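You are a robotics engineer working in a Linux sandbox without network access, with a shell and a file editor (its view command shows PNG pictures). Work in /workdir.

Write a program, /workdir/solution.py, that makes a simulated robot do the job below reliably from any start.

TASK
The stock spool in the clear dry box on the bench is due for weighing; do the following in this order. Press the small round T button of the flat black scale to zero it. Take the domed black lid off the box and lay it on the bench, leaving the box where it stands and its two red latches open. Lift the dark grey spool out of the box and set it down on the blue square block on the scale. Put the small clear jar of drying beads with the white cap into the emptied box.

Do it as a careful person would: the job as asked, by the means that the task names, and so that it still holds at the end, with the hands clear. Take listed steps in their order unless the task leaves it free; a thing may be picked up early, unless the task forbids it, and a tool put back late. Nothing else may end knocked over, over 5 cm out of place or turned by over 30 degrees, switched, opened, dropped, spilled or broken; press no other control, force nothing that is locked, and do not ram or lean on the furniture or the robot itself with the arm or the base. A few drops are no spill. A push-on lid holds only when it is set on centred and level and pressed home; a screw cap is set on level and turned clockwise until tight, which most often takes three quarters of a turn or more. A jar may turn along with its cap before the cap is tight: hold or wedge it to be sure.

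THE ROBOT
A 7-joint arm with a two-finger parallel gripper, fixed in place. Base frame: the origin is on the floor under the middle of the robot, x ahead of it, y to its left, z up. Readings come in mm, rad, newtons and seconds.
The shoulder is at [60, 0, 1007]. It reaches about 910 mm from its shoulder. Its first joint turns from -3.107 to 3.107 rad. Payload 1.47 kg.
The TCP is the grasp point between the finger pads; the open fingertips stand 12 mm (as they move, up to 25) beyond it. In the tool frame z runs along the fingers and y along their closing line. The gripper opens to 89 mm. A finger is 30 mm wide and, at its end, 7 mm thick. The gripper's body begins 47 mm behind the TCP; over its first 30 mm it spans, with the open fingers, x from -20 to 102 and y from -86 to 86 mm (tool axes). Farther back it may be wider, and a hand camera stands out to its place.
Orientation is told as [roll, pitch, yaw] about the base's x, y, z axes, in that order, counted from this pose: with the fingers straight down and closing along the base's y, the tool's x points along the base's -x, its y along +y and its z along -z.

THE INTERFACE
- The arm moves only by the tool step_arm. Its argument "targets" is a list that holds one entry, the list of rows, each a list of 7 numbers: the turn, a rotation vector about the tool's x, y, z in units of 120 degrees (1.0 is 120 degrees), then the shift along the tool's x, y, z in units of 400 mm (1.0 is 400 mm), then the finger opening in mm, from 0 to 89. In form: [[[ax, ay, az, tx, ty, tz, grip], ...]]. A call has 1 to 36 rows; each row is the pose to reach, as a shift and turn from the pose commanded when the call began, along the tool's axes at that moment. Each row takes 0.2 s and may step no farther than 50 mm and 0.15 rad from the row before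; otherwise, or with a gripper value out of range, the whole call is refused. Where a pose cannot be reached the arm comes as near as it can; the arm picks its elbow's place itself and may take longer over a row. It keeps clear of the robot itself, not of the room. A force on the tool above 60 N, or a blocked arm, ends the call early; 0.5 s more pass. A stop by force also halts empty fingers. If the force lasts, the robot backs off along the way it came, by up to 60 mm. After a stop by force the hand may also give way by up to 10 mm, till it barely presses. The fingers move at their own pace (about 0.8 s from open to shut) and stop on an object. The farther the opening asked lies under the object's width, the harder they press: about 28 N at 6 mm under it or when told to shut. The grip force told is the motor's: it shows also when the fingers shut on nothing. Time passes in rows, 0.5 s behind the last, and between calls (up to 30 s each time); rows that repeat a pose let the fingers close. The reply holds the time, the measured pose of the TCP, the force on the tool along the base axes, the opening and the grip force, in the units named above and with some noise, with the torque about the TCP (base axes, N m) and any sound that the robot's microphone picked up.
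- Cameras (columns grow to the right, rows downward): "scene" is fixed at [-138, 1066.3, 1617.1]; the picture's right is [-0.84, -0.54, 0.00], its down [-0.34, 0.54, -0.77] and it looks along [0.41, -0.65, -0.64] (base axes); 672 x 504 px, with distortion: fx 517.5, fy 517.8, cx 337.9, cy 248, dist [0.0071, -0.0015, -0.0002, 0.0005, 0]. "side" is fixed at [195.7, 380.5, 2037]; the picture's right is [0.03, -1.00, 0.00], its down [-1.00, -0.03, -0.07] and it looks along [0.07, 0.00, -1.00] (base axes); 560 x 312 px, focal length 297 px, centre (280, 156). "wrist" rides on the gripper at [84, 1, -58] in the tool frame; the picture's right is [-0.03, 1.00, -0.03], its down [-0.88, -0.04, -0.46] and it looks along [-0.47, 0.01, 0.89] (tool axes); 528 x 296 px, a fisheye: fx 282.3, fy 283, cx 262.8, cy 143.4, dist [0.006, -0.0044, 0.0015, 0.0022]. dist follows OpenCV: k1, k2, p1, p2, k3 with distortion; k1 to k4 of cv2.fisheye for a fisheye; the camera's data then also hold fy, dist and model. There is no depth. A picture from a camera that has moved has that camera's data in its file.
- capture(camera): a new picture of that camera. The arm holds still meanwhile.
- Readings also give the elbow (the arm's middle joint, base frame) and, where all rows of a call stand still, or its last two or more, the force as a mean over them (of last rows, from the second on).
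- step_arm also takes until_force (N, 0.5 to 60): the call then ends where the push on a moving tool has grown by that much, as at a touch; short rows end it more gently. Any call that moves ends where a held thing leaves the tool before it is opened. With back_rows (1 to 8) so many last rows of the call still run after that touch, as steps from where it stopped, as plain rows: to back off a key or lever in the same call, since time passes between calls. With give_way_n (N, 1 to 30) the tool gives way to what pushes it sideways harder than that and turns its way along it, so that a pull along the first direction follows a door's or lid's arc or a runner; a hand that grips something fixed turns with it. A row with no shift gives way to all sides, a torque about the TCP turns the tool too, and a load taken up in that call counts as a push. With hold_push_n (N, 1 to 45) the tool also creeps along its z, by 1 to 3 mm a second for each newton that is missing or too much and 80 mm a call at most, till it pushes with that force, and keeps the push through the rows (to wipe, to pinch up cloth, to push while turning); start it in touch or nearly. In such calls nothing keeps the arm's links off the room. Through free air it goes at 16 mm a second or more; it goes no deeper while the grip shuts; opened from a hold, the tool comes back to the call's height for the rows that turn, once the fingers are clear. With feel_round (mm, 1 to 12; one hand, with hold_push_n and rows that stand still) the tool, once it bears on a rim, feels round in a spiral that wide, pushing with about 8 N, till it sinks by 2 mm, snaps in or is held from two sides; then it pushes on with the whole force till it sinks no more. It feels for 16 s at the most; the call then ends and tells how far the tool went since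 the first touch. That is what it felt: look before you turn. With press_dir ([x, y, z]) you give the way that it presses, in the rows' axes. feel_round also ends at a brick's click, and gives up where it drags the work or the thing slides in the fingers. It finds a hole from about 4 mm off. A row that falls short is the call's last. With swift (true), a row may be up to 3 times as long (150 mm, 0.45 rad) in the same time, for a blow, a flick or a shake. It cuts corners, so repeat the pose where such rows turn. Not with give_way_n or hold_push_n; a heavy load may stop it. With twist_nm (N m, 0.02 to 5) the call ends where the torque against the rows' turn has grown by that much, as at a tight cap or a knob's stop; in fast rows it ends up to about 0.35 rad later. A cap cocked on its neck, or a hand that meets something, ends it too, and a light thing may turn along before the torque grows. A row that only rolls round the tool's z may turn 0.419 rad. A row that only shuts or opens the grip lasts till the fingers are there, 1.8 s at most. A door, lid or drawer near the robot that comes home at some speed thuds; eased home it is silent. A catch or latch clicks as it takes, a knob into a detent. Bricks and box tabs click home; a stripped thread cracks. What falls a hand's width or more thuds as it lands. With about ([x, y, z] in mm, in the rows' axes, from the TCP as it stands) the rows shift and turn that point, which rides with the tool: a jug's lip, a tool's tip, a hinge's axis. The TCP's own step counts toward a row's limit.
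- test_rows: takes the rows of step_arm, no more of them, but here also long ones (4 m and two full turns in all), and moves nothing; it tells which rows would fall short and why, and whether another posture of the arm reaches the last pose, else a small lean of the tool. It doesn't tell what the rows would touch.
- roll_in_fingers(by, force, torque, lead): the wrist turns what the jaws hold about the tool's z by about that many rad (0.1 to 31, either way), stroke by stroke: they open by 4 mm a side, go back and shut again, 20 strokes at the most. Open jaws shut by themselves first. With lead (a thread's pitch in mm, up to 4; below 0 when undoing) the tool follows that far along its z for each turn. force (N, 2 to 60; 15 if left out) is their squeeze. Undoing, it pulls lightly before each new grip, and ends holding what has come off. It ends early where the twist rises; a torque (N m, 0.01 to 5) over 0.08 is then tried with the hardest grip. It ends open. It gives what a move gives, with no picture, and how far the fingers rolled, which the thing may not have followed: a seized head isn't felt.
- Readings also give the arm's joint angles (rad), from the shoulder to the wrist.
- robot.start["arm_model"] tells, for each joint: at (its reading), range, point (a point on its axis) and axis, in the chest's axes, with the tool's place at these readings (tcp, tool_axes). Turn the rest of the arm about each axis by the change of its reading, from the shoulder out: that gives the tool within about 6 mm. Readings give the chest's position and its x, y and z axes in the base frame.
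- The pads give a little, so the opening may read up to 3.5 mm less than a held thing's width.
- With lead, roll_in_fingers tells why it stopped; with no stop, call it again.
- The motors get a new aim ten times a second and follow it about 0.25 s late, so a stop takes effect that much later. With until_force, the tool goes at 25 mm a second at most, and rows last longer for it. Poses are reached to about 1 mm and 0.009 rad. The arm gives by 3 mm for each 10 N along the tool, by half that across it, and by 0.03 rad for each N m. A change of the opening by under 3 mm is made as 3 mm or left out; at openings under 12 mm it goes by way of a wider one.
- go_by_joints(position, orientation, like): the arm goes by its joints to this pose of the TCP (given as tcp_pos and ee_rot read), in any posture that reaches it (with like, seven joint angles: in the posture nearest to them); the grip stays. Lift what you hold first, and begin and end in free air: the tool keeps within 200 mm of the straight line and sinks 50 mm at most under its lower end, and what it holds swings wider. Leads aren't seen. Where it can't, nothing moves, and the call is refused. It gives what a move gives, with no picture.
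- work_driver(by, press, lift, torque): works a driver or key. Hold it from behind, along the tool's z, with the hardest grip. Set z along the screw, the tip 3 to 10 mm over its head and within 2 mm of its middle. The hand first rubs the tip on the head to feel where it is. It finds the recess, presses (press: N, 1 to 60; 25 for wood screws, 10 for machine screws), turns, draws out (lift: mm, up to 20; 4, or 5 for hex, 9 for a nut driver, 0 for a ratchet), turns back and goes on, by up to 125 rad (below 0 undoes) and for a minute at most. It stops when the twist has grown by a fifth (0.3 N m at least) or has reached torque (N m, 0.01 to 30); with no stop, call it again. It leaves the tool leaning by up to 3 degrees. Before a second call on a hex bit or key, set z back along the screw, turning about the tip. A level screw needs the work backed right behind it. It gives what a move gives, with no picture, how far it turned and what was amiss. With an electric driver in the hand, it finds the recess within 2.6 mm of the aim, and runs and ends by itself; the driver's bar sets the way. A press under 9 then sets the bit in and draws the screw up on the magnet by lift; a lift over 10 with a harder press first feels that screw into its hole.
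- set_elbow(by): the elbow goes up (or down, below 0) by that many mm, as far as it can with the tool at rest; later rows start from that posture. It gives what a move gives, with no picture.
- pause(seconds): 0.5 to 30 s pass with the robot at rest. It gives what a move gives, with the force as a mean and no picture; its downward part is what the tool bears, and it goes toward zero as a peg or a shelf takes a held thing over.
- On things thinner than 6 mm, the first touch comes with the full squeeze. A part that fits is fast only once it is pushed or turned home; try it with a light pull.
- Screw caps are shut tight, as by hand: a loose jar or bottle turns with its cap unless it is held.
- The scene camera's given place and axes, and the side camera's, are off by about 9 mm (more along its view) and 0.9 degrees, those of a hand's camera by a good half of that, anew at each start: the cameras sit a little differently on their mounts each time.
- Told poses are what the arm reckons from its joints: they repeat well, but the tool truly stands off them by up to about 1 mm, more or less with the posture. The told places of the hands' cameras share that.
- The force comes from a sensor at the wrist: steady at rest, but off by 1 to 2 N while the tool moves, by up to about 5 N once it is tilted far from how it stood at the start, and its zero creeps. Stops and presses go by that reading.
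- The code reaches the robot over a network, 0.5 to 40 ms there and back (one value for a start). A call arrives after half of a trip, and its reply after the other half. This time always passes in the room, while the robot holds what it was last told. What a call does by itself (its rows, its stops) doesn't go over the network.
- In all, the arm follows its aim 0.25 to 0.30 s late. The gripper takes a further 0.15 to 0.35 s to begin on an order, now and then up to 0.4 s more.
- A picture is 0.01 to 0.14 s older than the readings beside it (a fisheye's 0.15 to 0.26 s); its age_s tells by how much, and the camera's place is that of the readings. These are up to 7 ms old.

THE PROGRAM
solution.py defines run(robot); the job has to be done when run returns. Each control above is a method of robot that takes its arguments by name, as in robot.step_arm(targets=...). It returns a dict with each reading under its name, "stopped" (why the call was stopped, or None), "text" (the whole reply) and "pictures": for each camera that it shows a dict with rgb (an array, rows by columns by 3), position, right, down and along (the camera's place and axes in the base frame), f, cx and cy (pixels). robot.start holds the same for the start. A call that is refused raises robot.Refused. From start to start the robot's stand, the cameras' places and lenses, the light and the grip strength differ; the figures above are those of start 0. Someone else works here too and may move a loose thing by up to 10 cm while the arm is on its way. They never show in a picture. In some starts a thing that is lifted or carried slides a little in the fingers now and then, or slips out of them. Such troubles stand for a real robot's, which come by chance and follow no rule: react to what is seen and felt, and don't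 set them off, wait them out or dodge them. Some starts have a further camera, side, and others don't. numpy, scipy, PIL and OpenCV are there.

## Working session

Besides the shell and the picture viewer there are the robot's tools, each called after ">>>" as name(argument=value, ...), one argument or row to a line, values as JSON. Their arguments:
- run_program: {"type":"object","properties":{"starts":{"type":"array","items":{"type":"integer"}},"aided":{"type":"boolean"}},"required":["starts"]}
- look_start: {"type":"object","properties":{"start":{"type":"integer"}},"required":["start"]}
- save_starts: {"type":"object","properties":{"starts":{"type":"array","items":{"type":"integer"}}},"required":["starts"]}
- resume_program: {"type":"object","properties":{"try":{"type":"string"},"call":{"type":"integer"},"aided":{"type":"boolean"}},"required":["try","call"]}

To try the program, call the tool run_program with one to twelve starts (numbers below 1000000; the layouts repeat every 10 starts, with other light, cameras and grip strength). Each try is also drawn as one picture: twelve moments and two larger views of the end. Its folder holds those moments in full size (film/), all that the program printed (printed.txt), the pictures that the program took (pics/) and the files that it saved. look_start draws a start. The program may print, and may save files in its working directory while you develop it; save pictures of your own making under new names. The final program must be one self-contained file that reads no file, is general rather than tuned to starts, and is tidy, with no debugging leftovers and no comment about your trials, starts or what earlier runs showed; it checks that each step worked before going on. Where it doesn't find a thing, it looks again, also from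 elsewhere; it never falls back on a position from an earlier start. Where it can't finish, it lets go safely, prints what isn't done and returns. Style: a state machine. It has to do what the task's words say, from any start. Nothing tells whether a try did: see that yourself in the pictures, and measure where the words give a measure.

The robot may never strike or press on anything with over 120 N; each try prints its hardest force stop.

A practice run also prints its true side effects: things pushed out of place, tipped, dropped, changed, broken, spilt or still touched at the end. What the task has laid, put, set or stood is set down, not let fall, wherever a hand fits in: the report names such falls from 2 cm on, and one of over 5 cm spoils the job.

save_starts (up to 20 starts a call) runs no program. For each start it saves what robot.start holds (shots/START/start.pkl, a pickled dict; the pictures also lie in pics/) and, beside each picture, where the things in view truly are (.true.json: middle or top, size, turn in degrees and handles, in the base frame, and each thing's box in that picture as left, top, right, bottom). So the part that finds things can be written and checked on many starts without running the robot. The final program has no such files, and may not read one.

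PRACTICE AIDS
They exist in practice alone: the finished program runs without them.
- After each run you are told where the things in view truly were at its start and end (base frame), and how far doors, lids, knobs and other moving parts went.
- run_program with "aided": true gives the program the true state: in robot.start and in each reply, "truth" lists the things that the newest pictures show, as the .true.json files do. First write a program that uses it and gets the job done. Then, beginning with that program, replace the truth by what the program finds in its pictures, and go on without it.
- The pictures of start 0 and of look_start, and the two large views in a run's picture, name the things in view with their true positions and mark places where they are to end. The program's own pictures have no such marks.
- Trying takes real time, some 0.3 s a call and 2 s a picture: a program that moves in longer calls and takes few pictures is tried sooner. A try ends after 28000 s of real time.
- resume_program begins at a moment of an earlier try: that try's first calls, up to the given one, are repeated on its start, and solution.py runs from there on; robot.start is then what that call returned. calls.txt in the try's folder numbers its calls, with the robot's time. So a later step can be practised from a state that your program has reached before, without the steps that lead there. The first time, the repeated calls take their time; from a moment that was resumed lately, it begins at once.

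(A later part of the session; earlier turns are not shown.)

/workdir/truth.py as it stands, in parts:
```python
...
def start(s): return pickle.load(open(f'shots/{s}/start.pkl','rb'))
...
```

View /workdir/v/scene0.png

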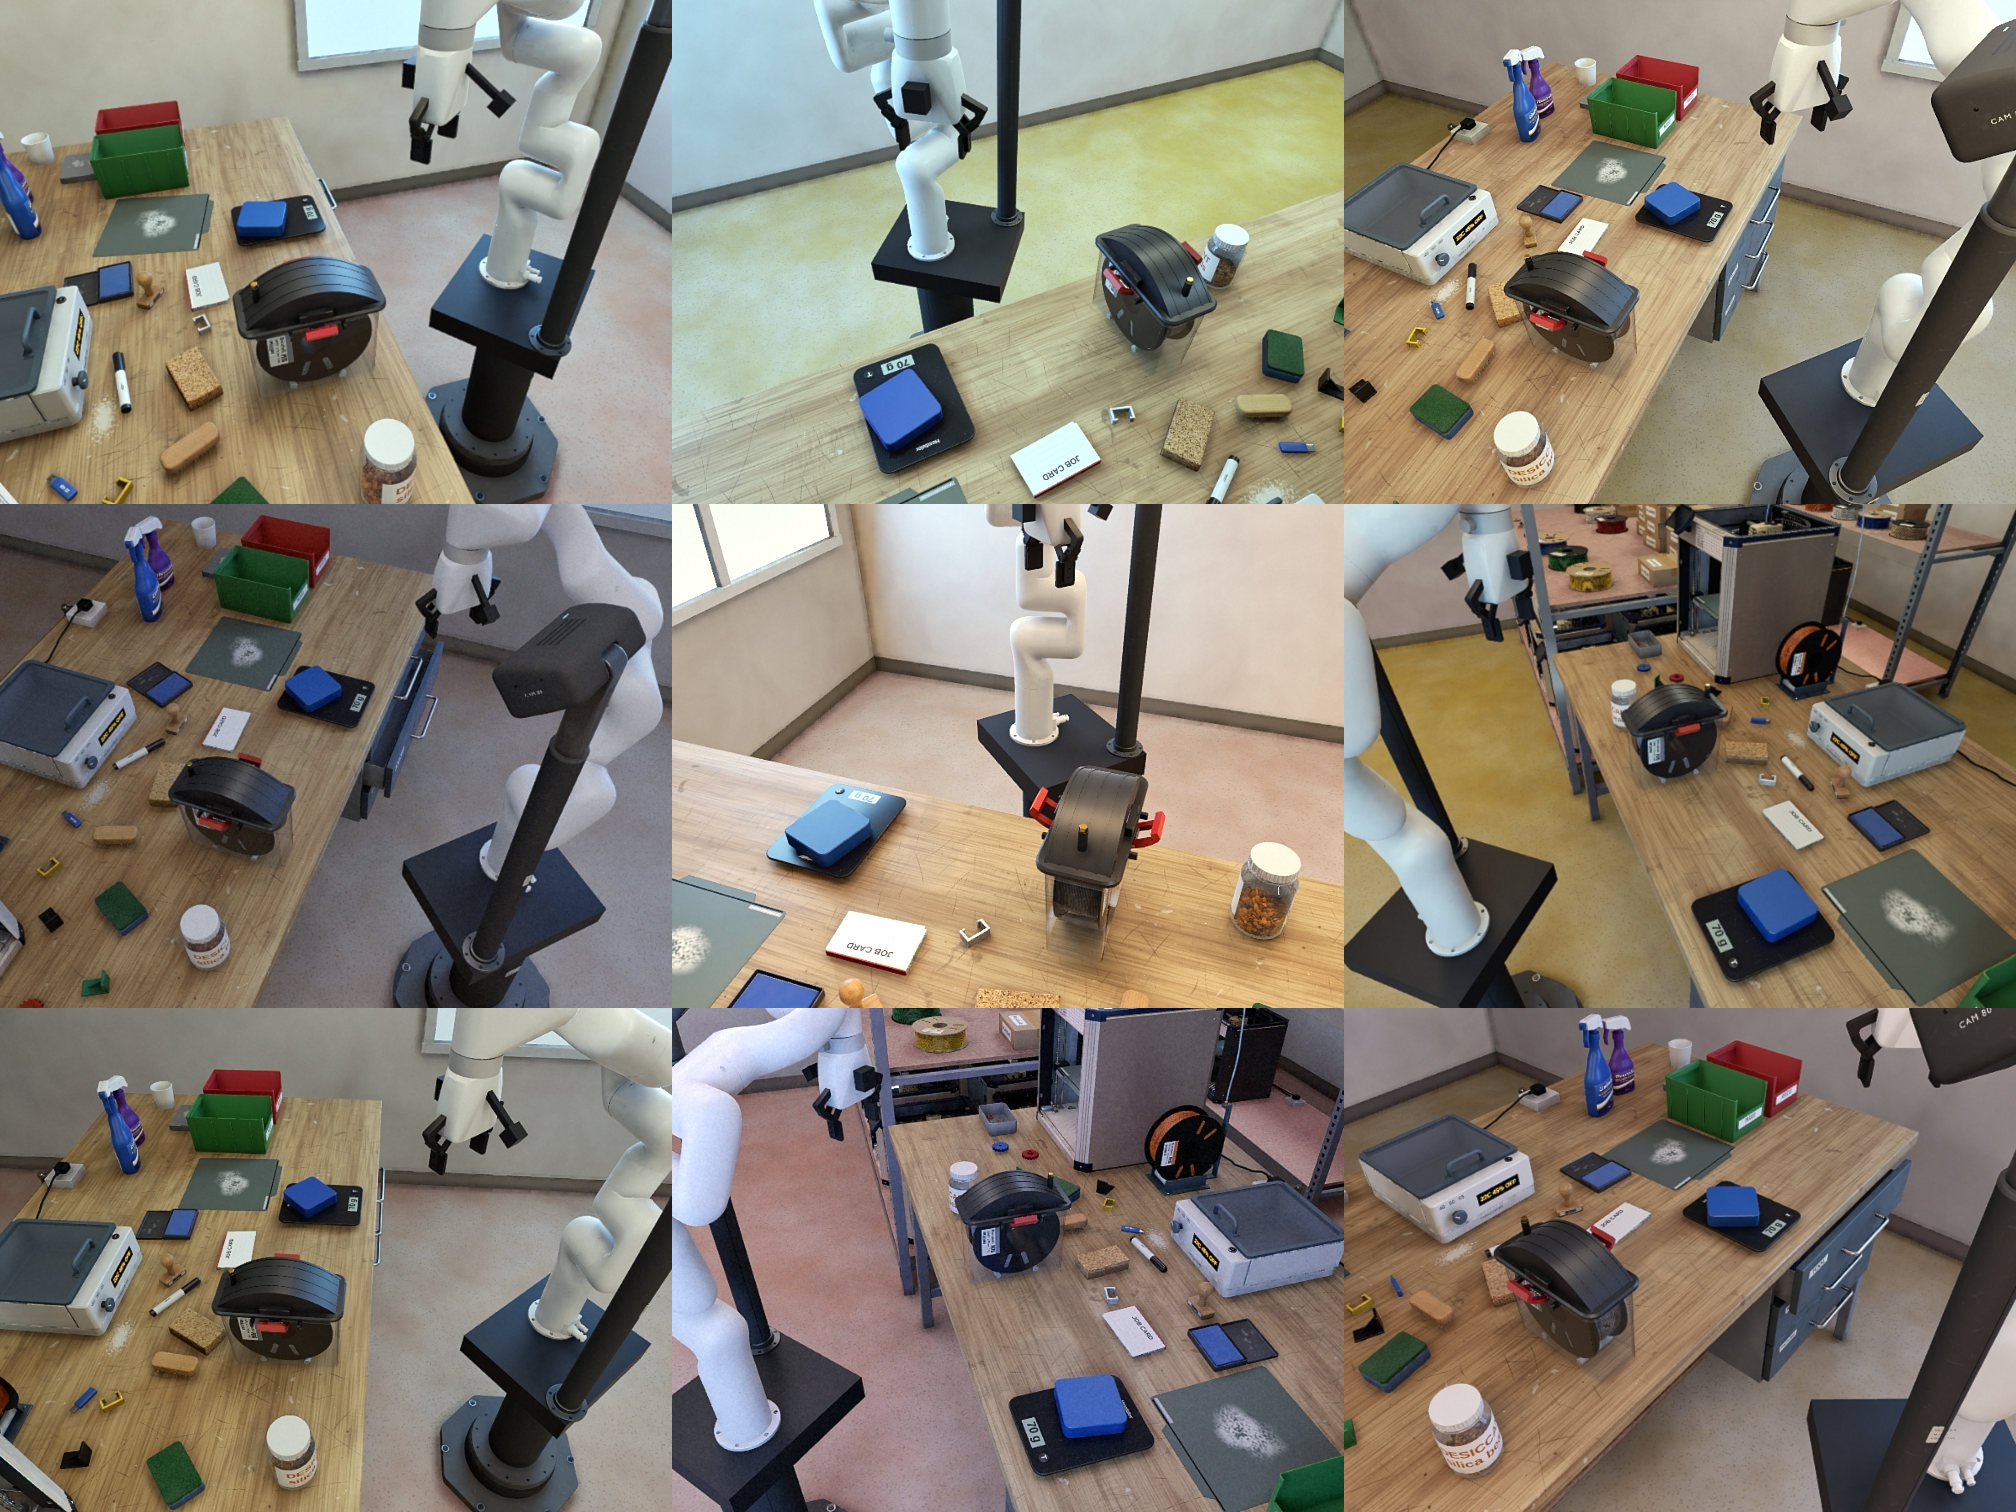

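View /workdir/v/scene1.png

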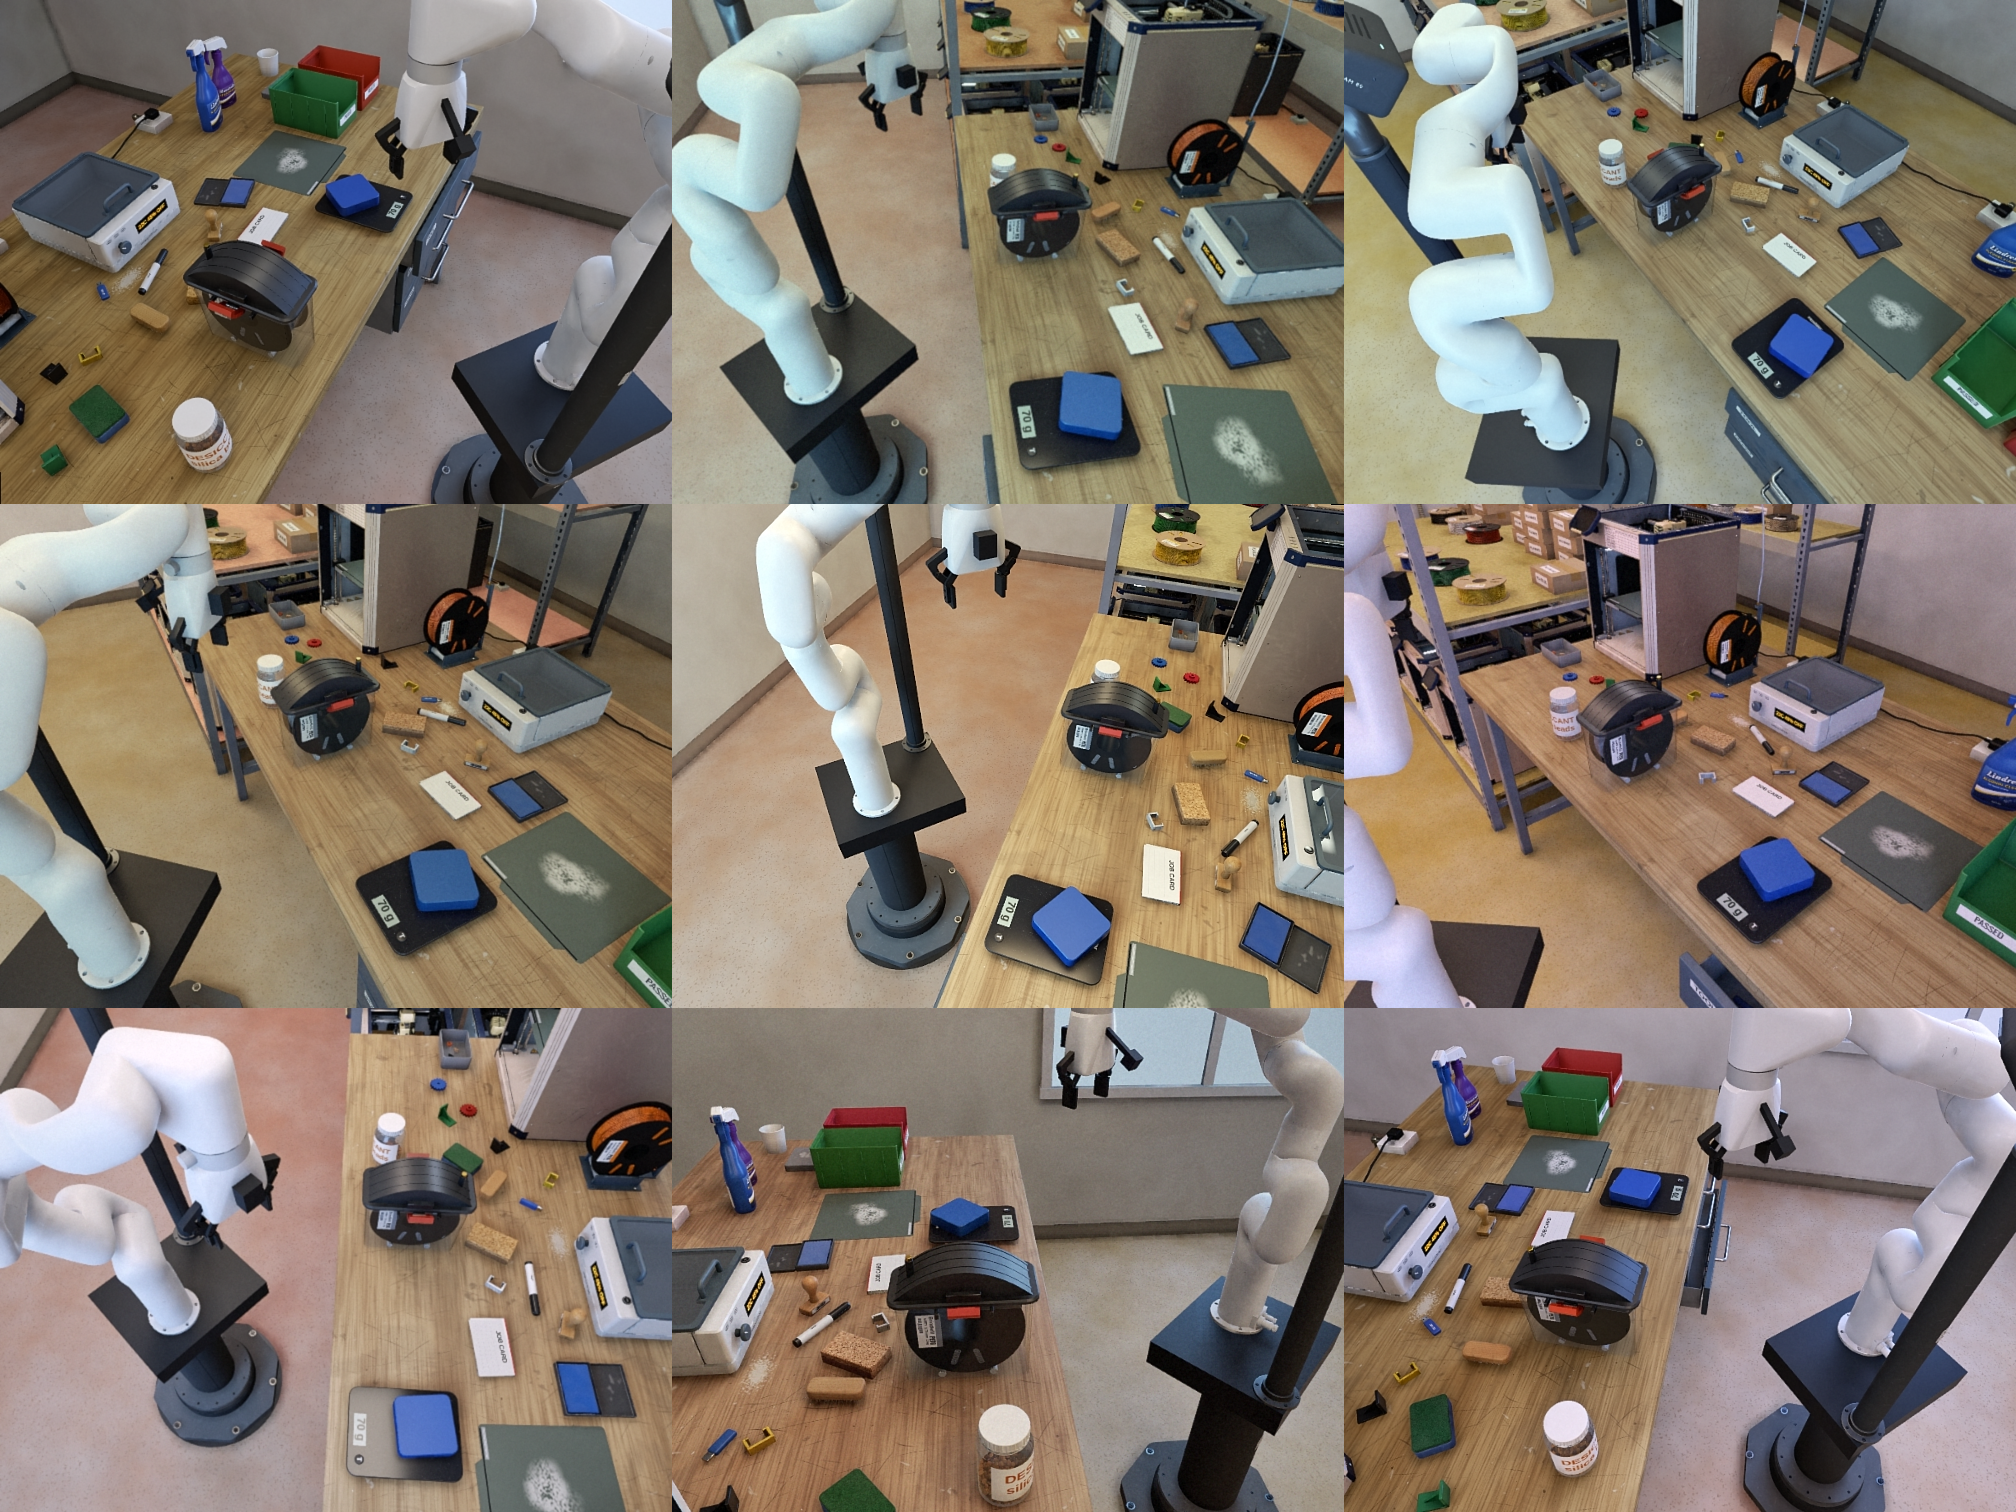

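View /workdir/v/side0.png

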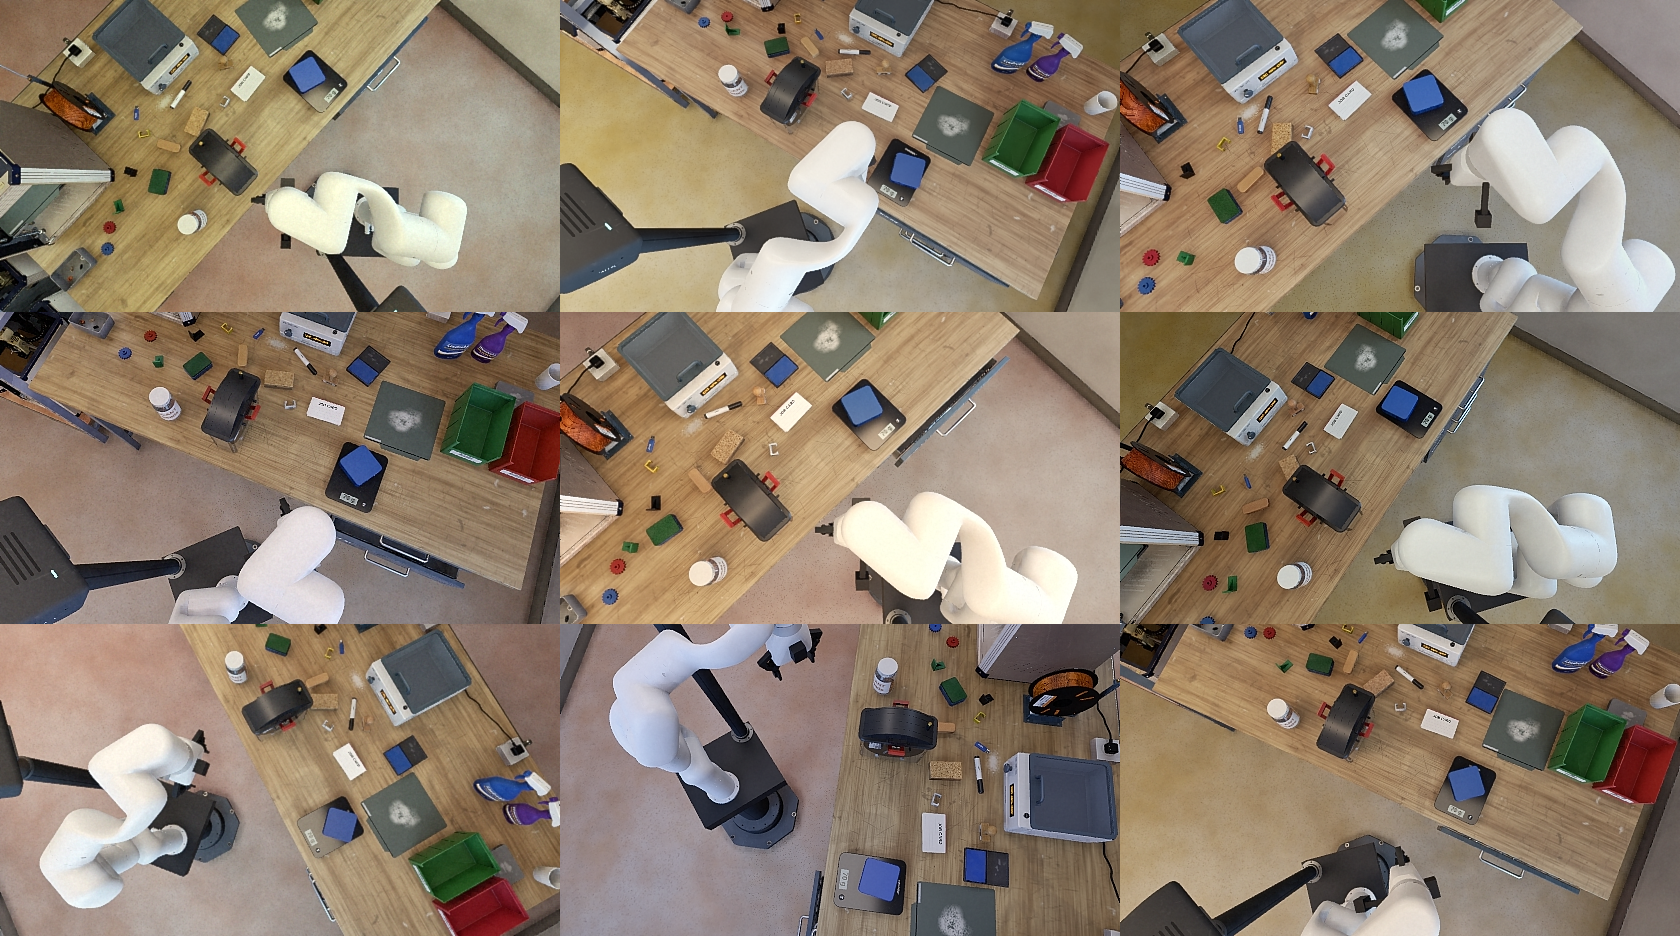

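View /workdir/v/wrist0.png

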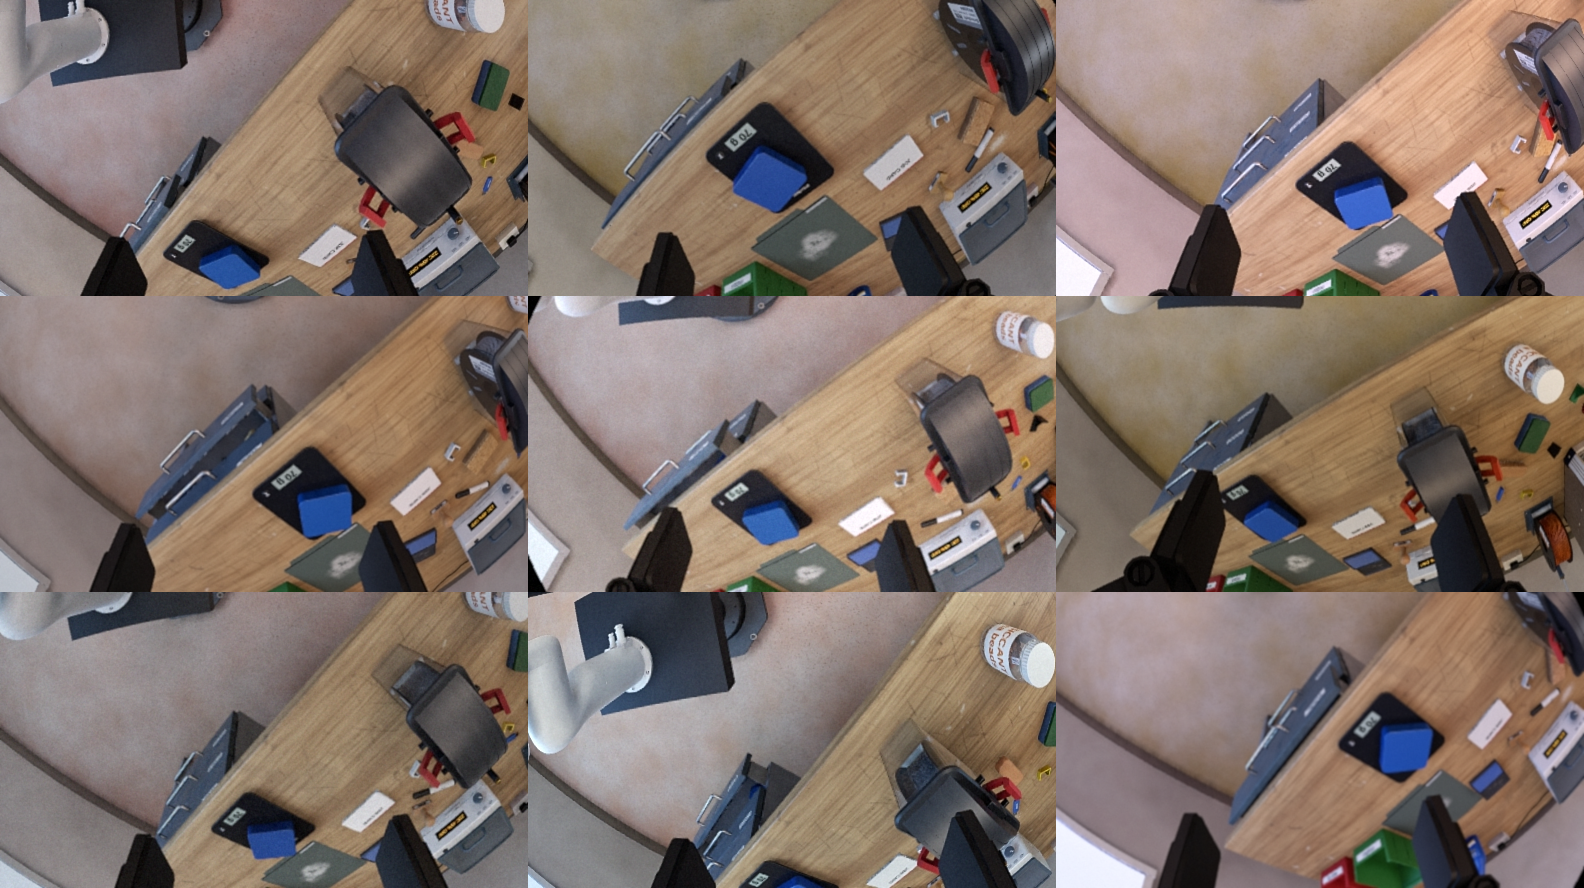

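```bash
cd /workdir; mkdir -p dev; cat > dev/lib.py <<'E'
import math, pickle
import numpy as np, cv2
from scipy.spatial.transform import Rotation as Rot
DOWN = np.diag([-1.0, 1.0, -1.0])
def rz(a): return Rot.from_euler('z', a).as_matrix()
def ry(a): return Rot.from_euler('y', a).as_matrix()
def rx(a): return Rot.from_euler('x', a).as_matrix()
def hand(yaw, pitch=0.0, roll=0.0): return rz(yaw) @ ry(pitch) @ rx(roll) @ DOWN
class Arm:
    def __init__(s, robot):
        s.robot = robot; s.take(robot.start); s.cp, s.cR = s.p.copy(), s.R.copy(); s.grip = min(89.0, round(s.gap)); s.log=[]
        s.T={}
        s.tr(robot.start)
    def tr(s,r):
        for t in r.get('truth') or []:
            if isinstance(t,dict): s.T[t['name']]=t
    def take(s, r):
        s.r = r; s.p = np.array(r['tcp_pos']); s.R = Rot.from_euler('xyz', r['ee_rot']).as_matrix() @ DOWN
        s.gap = r['finger_gap']; s.F = np.array(r['wrist_force'])
    def say(s, tag=''):
        r=s.r
        print(tag, 't', r['t'], r['tcp_pos'], r['ee_rot'], 'F', r['wrist_force'], 'M', r['moment'], 'gap', r['finger_gap'], r['grip_force'], 'q', r['joint angles'], 'stop', r['stopped'], 'err', np.round(s.p-s.cp,1))
    def move(s, p=None, R=None, grip=None, step=45, turn=0.14, hold=0, **kw):
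        p = s.cp if p is None else np.array(p, float); R = s.cR if R is None else R
        if grip is not None: s.grip = grip
        while True:
            d = s.cR.T @ (p - s.cp); w = Rot.from_matrix(s.cR.T @ R).as_rotvec()
            n = max(1, math.ceil(np.linalg.norm(d)/step), math.ceil(np.linalg.norm(w)/turn))
            m = min(n, 36-hold)
            rows = [[*(w*k/n/math.radians(120)), *(d*k/n/400), s.grip] for k in range(1, m+1)]
            if m==n: rows += [rows[-1]]*hold
            r = s.robot.step_arm(targets=[[[float(x) for x in q] for q in rows]], **kw); s.take(r); s.tr(r)
            if r['stopped']:
                s.cp, s.cR = s.p.copy(), s.R.copy(); return r
            s.cp = s.cp + s.cR @ d*m/n; s.cR = s.cR @ Rot.from_rotvec(w*m/n).as_matrix()
            if m == n: return r
    def look(s, cam='wrist', tag=''):
        r = s.robot.capture(camera=cam); s.tr(r); s.log.append((tag,cam,r)); return r
    def save(s): pickle.dump(s.log, open('log.pkl','wb'))
E
cat > dev/e1.py <<'E'
def run(robot):
    A=Arm(robot)
    print(type(robot.start.get('truth')), list(A.T))
    box=np.array(A.T['filament spool']['centre']); ya=math.radians(A.T['filament spool']['yaw'])
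    u=np.array([math.cos(ya),math.sin(ya),0]); v=np.array([-u[1],u[0],0]); Z=np.array([0,0,1.])
    r=A.move(box+Z*260-u*20,hand(ya)); A.say('above'); print(r['text']); print(list(r), list(r['pictures']))
    r=A.look(); print(r['text'], list(r))
    A.move(box+Z*170,hand(ya)); A.say(); A.look()
    A.move(box+Z*120-u*170,hand(ya,-0.35)); A.say(); A.look()
    A.move(box+Z*220-u*100,hand(ya)); A.say()
    A.move(box+Z*220+v*60,hand(ya-math.pi/2)); A.say(); A.look()
    A.move(box+Z*120+v*140,hand(ya-math.pi/2,-0.45)); A.say(); A.look()
    A.move(box+Z*220+v*60,hand(ya-math.pi/2)); A.say()
    jar=np.array(A.T['desiccant jar']['centre'])
    A.move(jar+Z*180,hand(ya)); A.say(); A.look()
    A.move(jar+Z*100,hand(ya)); A.say(); A.look()
    A.move(jar+Z*280,hand(ya)); A.say()
    A.move(box+Z*230,hand(ya-math.pi+0.01)); A.say(); A.look()
    b=np.array(A.T['kitchen scale tare button']['centre'])
    A.move(b+Z*300,hand(-0.5)); A.say(); A.look()
    A.move(b+Z*130,hand(-0.5)); A.say(); A.look()
    A.move(b+Z*60,hand(-0.5),grip=0,hold=4); A.say(); A.look(); A.look('scene')
    r=A.move(b+Z*0,until_force=4,step=2); A.say(); print(r['text']); A.look()
    A.move(b+Z*80); A.say(); A.look(); print(A.T['kitchen scale tare button'])
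    A.save()
E
cat dev/lib.py dev/e1.py > solution.py
```

```text
(no output)
```

>>> run_program(
  starts=[0],
  aided=true,
)

```text
start 0: the program ran to its end; ended at 38 s after 30 calls; force stops 1, the hardest at 72 N; side effects: none; picture: runs/002_start0/film.png
truly, at the start (base frame, mm): kitchen scale tare button middle [568.0, 154.0, 872.0], slid to -0.0 (shut 0.0, open 2.0); rear dry box middle [242.0, 579.0, 940.0], turned -41.0 degrees; filament spool middle [242.0, 579.0, 961.0], turned 49.0 degrees; weighing riser top [599.0, 290.0, 901.0], turned -63.0 degrees; desiccant jar middle [21.0, 705.0, 917.0], turned -41.0 degrees; rear dry box lid middle [242.0, 579.0, 1056.0], turned -41.0 degrees; rear dry box right latch middle [302.0, 527.0, 1033.0], turned to 60.0 degrees (shut 0.0, open 60.0); rear dry box left latch middle [182.0, 631.0, 1033.0], turned to 60.0 degrees (shut 0.0, open 60.0); jar lid middle [21.0, 705.0, 977.0], turned -41.0 degrees
truly, at the end (base frame, mm): kitchen scale tare button middle [571.0, 158.0, 872.0], slid to -0.0 (shut 0.0, open 2.0); rear dry box middle [242.0, 579.0, 940.0], turned -41.0 degrees; filament spool middle [242.0, 579.0, 961.0], turned 49.0 degrees; weighing riser top [600.0, 294.0, 901.0], turned -62.0 degrees; desiccant jar middle [21.0, 705.0, 917.0], turned -41.0 degrees; kitchen scale middle [585.0, 259.0, 862.0], turned -40.0 degrees; weighing riser middle [600.0, 294.0, 886.0], turned -58.0 degrees; tool drawer middle [771.0, 61.0, 718.0], slid to 36.1 (shut 0.0, open 380.0); job card middle [568.0, 522.0, 863.0], turned -36.0 degrees; pad of job cards middle [568.0, 527.0, 858.0], turned -38.0 degrees; spare build sheet middle [848.0, 414.0, 854.0], turned -52.0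 degrees
truly, parts that move: kitchen scale tare button slides from 0 (shut) to 2 (open) mm: -0 at the start, -0 to 1 on the way, -0 at the end; rear dry box right latch turns from 0 (shut) to 60 (open) degrees: 60 at the start, 60 to 60 on the way, 60 at the end; rear dry box left latch turns from 0 (shut) to 60 (open) degrees: 60 at the start, 60 to 60 on the way, 60 at the end; tool drawer slides from 0 (shut) to 380 (open) mm: 36.1 at the start, 36.1 to 36.1 on the way, 36.1 at the end; spares drawer slides from 0 (shut) to 380 (open) mm: 0 at the start, 0 to 0 on the way, 0 at the end
237, 1.358, -2.457] stop None err [ 23.5 -95.  133.5]
 t 19.0 [77.7, 577.0, 1269.4] [0.382, -0.009, 0.807] F [0.1, 0.5, 0.3] M [-0.08, 0.0, 0.03] gap 88.8 0.1 q [1.335, 0.569, 0.195, 0.428, 0.195, 1.897, -2.375] stop None err [  56.7 -128.    72.4]
 t 24.9 [278.0, 454.4, 1170.2] [-0.382, 0.012, -2.325] F [0.4, 0.2, 0.2] M [-0.04, 0.04, 0.03] gap 88.8 0.0 q [1.044, 0.054, -0.106, 1.457, 0.384, 1.569, 0.131] stop None err [  36.  -124.6  -20.8]
 t 28.1 [552.9, 46.5, 956.6] [0.094, 0.376, -0.526] F [0.2, 0.0, 0.1] M [-0.01, 0.03, 0.01] gap 88.8 0.1 q [0.51, 0.384, -0.651, 1.639, 0.456, 1.531, -2.836] stop None err [ -15.1 -107.5 -215.4]
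 t 30.0 [535.1, 90.3, 856.0] [0.19, 0.307, -0.496] F [-1.4, -3.1, 4.4] M [0.05, -0.1, -0.01] gap 87.6 0.0 q [0.593, 0.356, -0.592, 1.976, 0.574, 1.124, -2.923] stop stopped in row 4: the force on the tool passed its limit at 72 N (the readings are from after the stop); the commanded pose is now the measured one err [0. 0. 0.]
 t 31.9 [567.3, 155.3, 931.7] [-0.004, 0.005, -0.503] F [0.2, -0.3, -0.1] M [0.05, 0.03, 0.01] gap 0.0 22.7 q [0.845, 0.281, -0.606, 1.845, 0.183, 1.075, -2.47] stop None err [-0.7  1.3 -0.3]
 t 36.8 [567.7, 155.2, 897.1] [-0.002, 0.005, -0.504] F [-0.7, 0.3, 2.5] M [-0.01, -0.01, 0.01] gap 0.0 22.0 q [0.866, 0.333, -0.628, 1.894, 0.234, 0.993, -2.505] stop stopped in row 22: the force on the tool changed by as much as was asked; the commanded pose now lies on the row's line, as far along as the tool got err [0. 0. 0.]
t: 36.8
tcp_pos: [567.7, 155.2, 897.1]
ee_rot: [-0.002, 0.005, -0.504]
wrist_force: [-0.7, 0.3, 2.5]
moment: [-0.01, -0.01, 0.01]
finger_gap: 0.0
grip_force: 22.0
joint angles: [0.866, 0.333, -0.628, 1.894, 0.234, 0.993, -2.505]
elbow: [172.0, 84.0, 1270.0]
joints allow a turn about the tool's z of: [6.109, -0.524]
chest position: [-0.0, -0.2, 1007.0]
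chest axes: [[1.0, 0.0, 0.0001], [0.0, 1.0, 0.0], [-0.0001, 0.0, 1.0]]
heard: click
stops so far: 1, the hardest at 72 N
stopped in row 22: the force on the tool changed by as much as was asked; the commanded pose now lies on the row's line, as far along as the tool got
 t 37.8 [567.7, 153.9, 951.6] [-0.005, 0.005, -0.503] F [-0.1, 0.0, -0.1] M [0.0, 0.0, 0.0] gap 0.0 21.9 q [0.864, 0.267, -0.634, 1.808, 0.175, 1.131, -2.468] stop None err [-0.3 -0.1 -0.4]
{'name': 'kitchen scale tare button', 'centre': [571.0, 158.0, 872.0], 'handles': [[571.0, 158.0, 874.0]], 'moves': 'slides', 'axis': [0.0, 0.0, -1.0], 'now': -0.0, 'shut_open': [0.0, 2.0]}
```

```bash
cd /workdir; ls runs/002_start0 runs/002_start0/pics; head -60 runs/002_start0/printed.txt | cut -c1-330; head -30 runs/002_start0/calls.txt | cut -c1-250
```

```text
runs/002_start0:
calls.txt
film
film.png
log.pkl
pics
printed.txt
solution.py

runs/002_start0/pics:
000_scene.json
000_scene.png
000_side.json
000_side.png
000_wrist.json
000_wrist.png
002_wrist.json
002_wrist.png
004_wrist.json
004_wrist.png
007_wrist.json
007_wrist.png
010_wrist.json
010_wrist.png
013_wrist.json
013_wrist.png
016_wrist.json
016_wrist.png
019_wrist.json
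019_wrist.png
023_wrist.json
023_wrist.png
025_wrist.json
025_wrist.png
028_wrist.json
028_wrist.png
030_wrist.json
030_wrist.png
031_scene.json
031_scene.png
033_wrist.json
033_wrist.png
036_wrist.json
036_wrist.png
<class 'list'> ['kitchen scale tare button', 'rear dry box', 'filament spool', 'weighing riser', 'desiccant jar', 'rear dry box lid', 'rear dry box right latch', 'rear dry box left latch', 'jar lid']
above t 2.0 [203.1, 506.0, 1228.4] [0.0, -0.004, 0.611] F [-0.1, 0.0, -0.1] M [-0.01, -0.01, 0.01] gap 88.8 0.0 q [1.293, 0.572, 0.009, 0.428, -0.009, 2.138, -2.456] stop None err [-25.8 -57.9   7.4]
t: 2.0
tcp_pos: [203.1, 506.0, 1228.4]
ee_rot: [0.0, -0.004, 0.611]
wrist_force: [-0.1, 0.0, -0.1]
moment: [-0.01, -0.01, 0.01]
finger_gap: 88.8
grip_force: 0.0
joint angles: [1.293, 0.572, 0.009, 0.428, -0.009, 2.138, -2.456]
elbow: [115.1, 194.9, 1225.1]
out of reach, approached as far as the arm can: row 6 (row 6: the arm is stretched; short by 33.0 mm and 0.122 rad)
joints allow a turn about the tool's z of: [5.585, -0.524]
chest position: [0.1, -0.1, 1007.0]
chest axes: [[1.0, 0.0, 0.0], [0.0, 1.0, 0.0], [0.0, 0.0, 1.0]]
['stopped', 'text', 't', 'tcp_pos', 'ee_rot', 'wrist_force', 'moment', 'finger_gap', 'grip_force', 'joint angles', 'elbow', 'out of reach, approached as far as the arm can', "joints allow a turn about the tool's z of", 'chest position', 'chest axes', 'truth', 'pictures'] []
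taken ['stopped', 'text', 'taken', 'truth', 'pictures']
 t 3.2 [219.2, 517.0, 1138.7] [-0.002, -0.002, 0.611] F [0.2, 0.2, 0.4] M [-0.02, 0.03, 0.02] gap 88.8 0.0 q [1.304, 0.283, -0.038, 1.189, 0.009, 1.67, -2.487] stop None err [-22.8 -62.    7.7]
 t 5.4 [80.5, 421.1, 1088.2] [0.002, -0.353, 0.609] F [-0.3, -1.0, -0.7] M [0.15, -0.07, 0.04] gap 88.8 0.0 q [1.452, -0.358, 0.187, 2.122, -0.251, 1.194, -2.044] stop None err [-50.  -29.6   7.2]
 t 7.5 [137.1, 460.0, 1188.1] [0.0, -0.004, 0.611] F [-0.1, -0.2, 0.0] M [0.02, -0.01, 0.01] gap 88.8 0.0 q [1.368, 0.047, 0.04, 1.344, -0.005, 1.747, -2.346] stop None err [-39.3 -43.5   7.1]
 t 10.3 [179.0, 552.4, 1187.2] [0.004, 0.001, -0.764] F [0.2, 0.1, -0.2] M [-0.03, 0.03, 0.01] gap 88.8 0.1 q [1.368, 0.719, -0.045, 0.319, 0.035, 2.1, -1.025] stop None err [-17.7 -66.    6.2]
 t 12.1 [168.3, 559.5, 1170.0] [0.007, -0.066, -0.766] F [0.0, 0.0, -0.1] M [0.0, 0.0, 0.01] gap 88.8 0.1 q [1.428, 0.719, -0.077, 0.377, -0.01, 2.077, -1.011] stop None err [  32.  -111.3   89. ]
 t 13.6 [247.7, 482.4, 1232.7] [0.009, 0.38, -0.755] F [0.1, 0.3, 0.3] M [-0.07, -0.01, 0.04] gap 88.8 0.0 q [1.082, 0.18, -0.08, 1.119, 0.393, 1.745, -1.292] stop None err [  51.  -136.    51.7]
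 t 16.5 [64.4, 589.0, 1224.8] [0.379, -0.007, 0.811] F [0.2, -0.3, 0.4] M [0.01, 0.02, 0.01] gap 88.8 0.1 q [1.283, 0.354, 0.237, 0.937, 0.206, 1.607, -2.424] stop None err [  43.4 -116.   127.8]
 t 17.6 [44.5, 610.0, 1150.5] [0.379, -0.005, 0.81] F [0.5, 0.4, 0.2] M [-0.07, 0.06, 0.04] gap 88.8 0.1 q [1.354, 0.297, 0.175, 1.243, 0.237, 1.358, -2.457] stop None err [ 23.5 -95.  133.5]
 t 19.0 [77.7, 577.0, 1269.4] [0.382, -0.009, 0.807] F [0.1, 0.5, 0.3] M [-0.08, 0.0, 0.03] gap 88.8 0.1 q [1.335, 0.569, 0.195, 0.428, 0.195, 1.897, -2.375] stop None err [  56.7 -128.    72.4]
 t 24.9 [278.0, 454.4, 1170.2] [-0.382, 0.012, -2.325] F [0.4, 0.2, 0.2] M [-0.04, 0.04, 0.03] gap 88.8 0.0 q [1.044, 0.054, -0.106, 1.457, 0.384, 1.569, 0.131] stop None err [  36.  -124.6  -20.8]
 t 28.1 [552.9, 46.5, 956.6] [0.094, 0.376, -0.526] F [0.2, 0.0, 0.1] M [-0.01, 0.03, 0.01] gap 88.8 0.1 q [0.51, 0.384, -0.651, 1.639, 0.456, 1.531, -2.836] stop None err [ -15.1 -107.5 -215.4]
 t 30.0 [535.1, 90.3, 856.0] [0.19, 0.307, -0.496] F [-1.4, -3.1, 4.4] M [0.05, -0.1, -0.01] gap 87.6 0.0 q [0.593, 0.356, -0.592, 1.976, 0.574, 1.124, -2.923] stop stopped in row 4: the force on the tool passed its limit at 72 N (the readings are from after the stop); the commanded pose is now the measured one err [0. 0. 0.]
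 t 31.9 [567.3, 155.3, 931.7] [-0.004, 0.005, -0.503] F [0.2, -0.3, -0.1] M [0.05, 0.03, 0.01] gap 0.0 22.7 q [0.845, 0.281, -0.606, 1.845, 0.183, 1.075, -2.47] stop None err [-0.7  1.3 -0.3]
 t 36.8 [567.7, 155.2, 897.1] [-0.002, 0.005, -0.504] F [-0.7, 0.3, 2.5] M [-0.01, -0.01, 0.01] gap 0.0 22.0 q [0.866, 0.333, -0.628, 1.894, 0.234, 0.993, -2.505] stop stopped in row 22: the force on the tool changed by as much as was asked; the commanded pose now lies on the row's line, as far along as the tool got err [0. 0. 0
t: 36.8
tcp_pos: [567.7, 155.2, 897.1]
ee_rot: [-0.002, 0.005, -0.504]
wrist_force: [-0.7, 0.3, 2.5]
moment: [-0.01, -0.01, 0.01]
finger_gap: 0.0
grip_force: 22.0
joint angles: [0.866, 0.333, -0.628, 1.894, 0.234, 0.993, -2.505]
elbow: [172.0, 84.0, 1270.0]
joints allow a turn about the tool's z of: [6.109, -0.524]
chest position: [-0.0, -0.2, 1007.0]
chest axes: [[1.0, 0.0, 0.0001], [0.0, 1.0, 0.0], [-0.0001, 0.0, 1.0]]
heard: click
stops so far: 1, the hardest at 72 N
stopped in row 22: the force on the tool changed by as much as was asked; the commanded pose now lies on the row's line, as far along as the tool got
 t 37.8 [567.7, 153.9, 951.6] [-0.005, 0.005, -0.503] F [-0.1, 0.0, -0.1] M [0.0, 0.0, 0.0] gap 0.0 21.9 q [0.864, 0.267, -0.634, 1.808, 0.175, 1.131, -2.468] stop None err [-0.3 -0.1 -0.4]
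{'name': 'kitchen scale tare button', 'centre': [571.0, 158.0, 872.0], 'handles': [[571.0, 158.0, 874.0]], 'moves': 'slides', 'axis': [0.0, 0.0, -1.0], 'now': -0.0, 'shut_open': [0.0, 2.0]}
1 2.0 s step_arm
2 2.0 s capture
3 3.2 s step_arm
4 3.2 s capture
5 5.4 s step_arm
6 5.4 s capture
7 7.5 s step_arm
8 10.3 s step_arm
9 10.3 s capture
10 12.1 s step_arm
11 12.1 s capture
12 13.6 s step_arm
13 16.5 s step_arm
14 16.5 s capture
15 17.6 s step_arm
16 17.6 s capture
17 19.0 s step_arm
18 24.9 s step_arm
19 24.9 s capture
20 28.1 s step_arm
21 28.1 s capture
22 30.0 s step_arm
23 30.0 s capture
24 31.9 s step_arm
25 31.9 s capture
26 31.9 s capture
27 36.8 s step_arm
28 36.8 s capture
29 37.8 s step_arm
30 37.8 s capture
```

View /workdir/runs/002_start0/film.png

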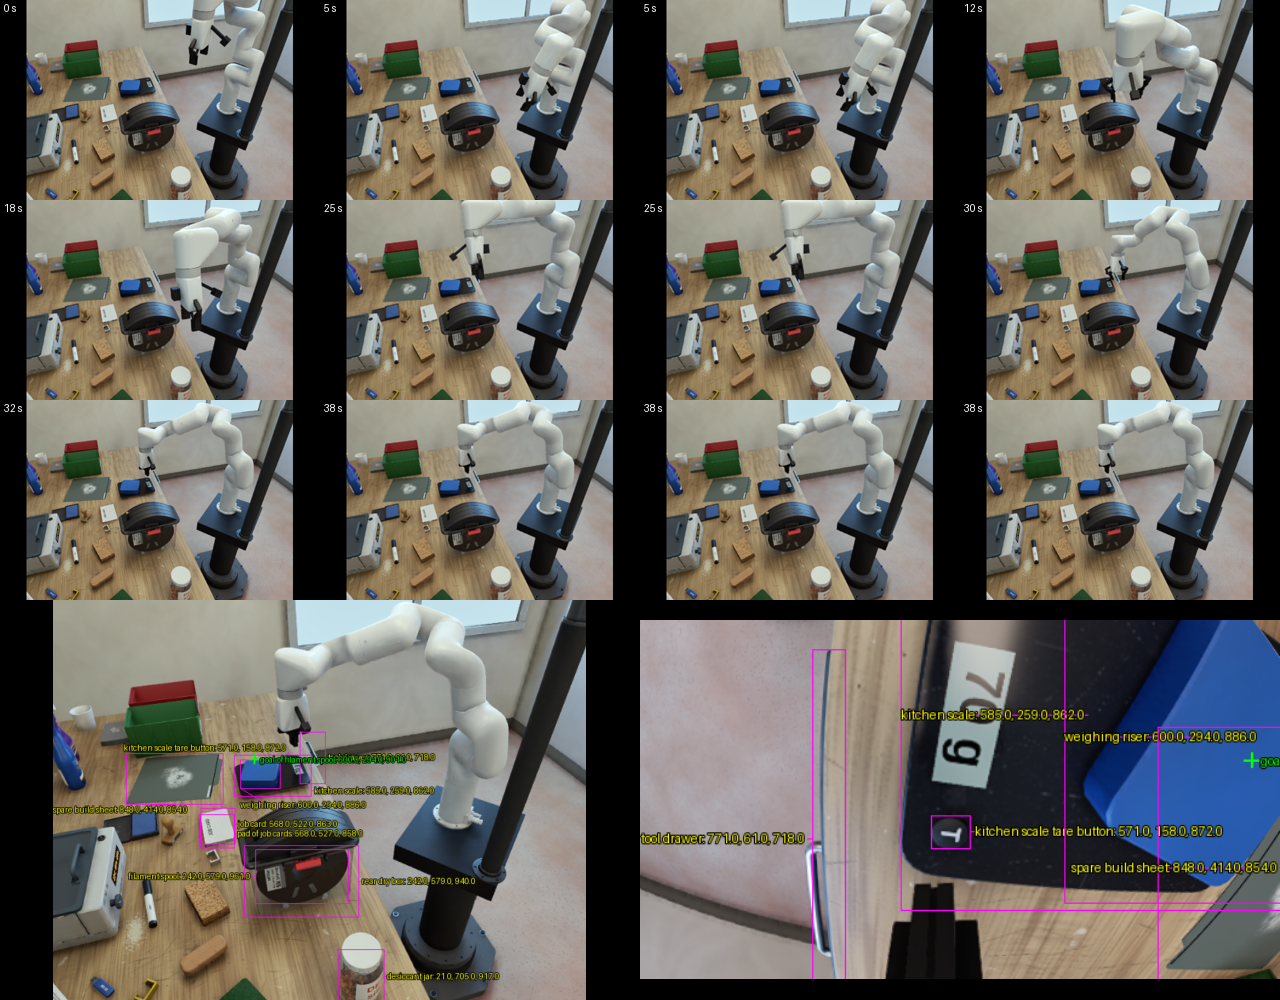

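```bash
cd /workdir; cat > mont.py <<'E'
import cv2,numpy as np,sys
def mont(files,out,cols=2,sc=1.5):
    ims=[cv2.imread(f) if isinstance(f,str) else f for f in files]
    ims=[cv2.resize(i,None,fx=sc,fy=sc,interpolation=cv2.INTER_CUBIC if sc>1 else cv2.INTER_AREA) for i in ims]
    h=max(i.shape[0] for i in ims); w=max(i.shape[1] for i in ims)
    ims=[np.pad(i,((0,h-i.shape[0]),(0,w-i.shape[1]),(0,0))) for i in ims]
    while len(ims)%cols: ims.append(np.zeros_like(ims[0]))
    cv2.imwrite(out,np.vstack([np.hstack(ims[i:i+cols]) for i in range(0,len(ims),cols)]))
if __name__=='__main__':
    mont(sys.argv[3:],'v/m.png',int(sys.argv[1]),float(sys.argv[2]))
E
cd runs/002_start0/pics; cd /workdir; python3 mont.py 2 1.7 runs/002_start0/pics/{002,004,007,010,013,023}_wrist.png
```

```text
(no output)
```

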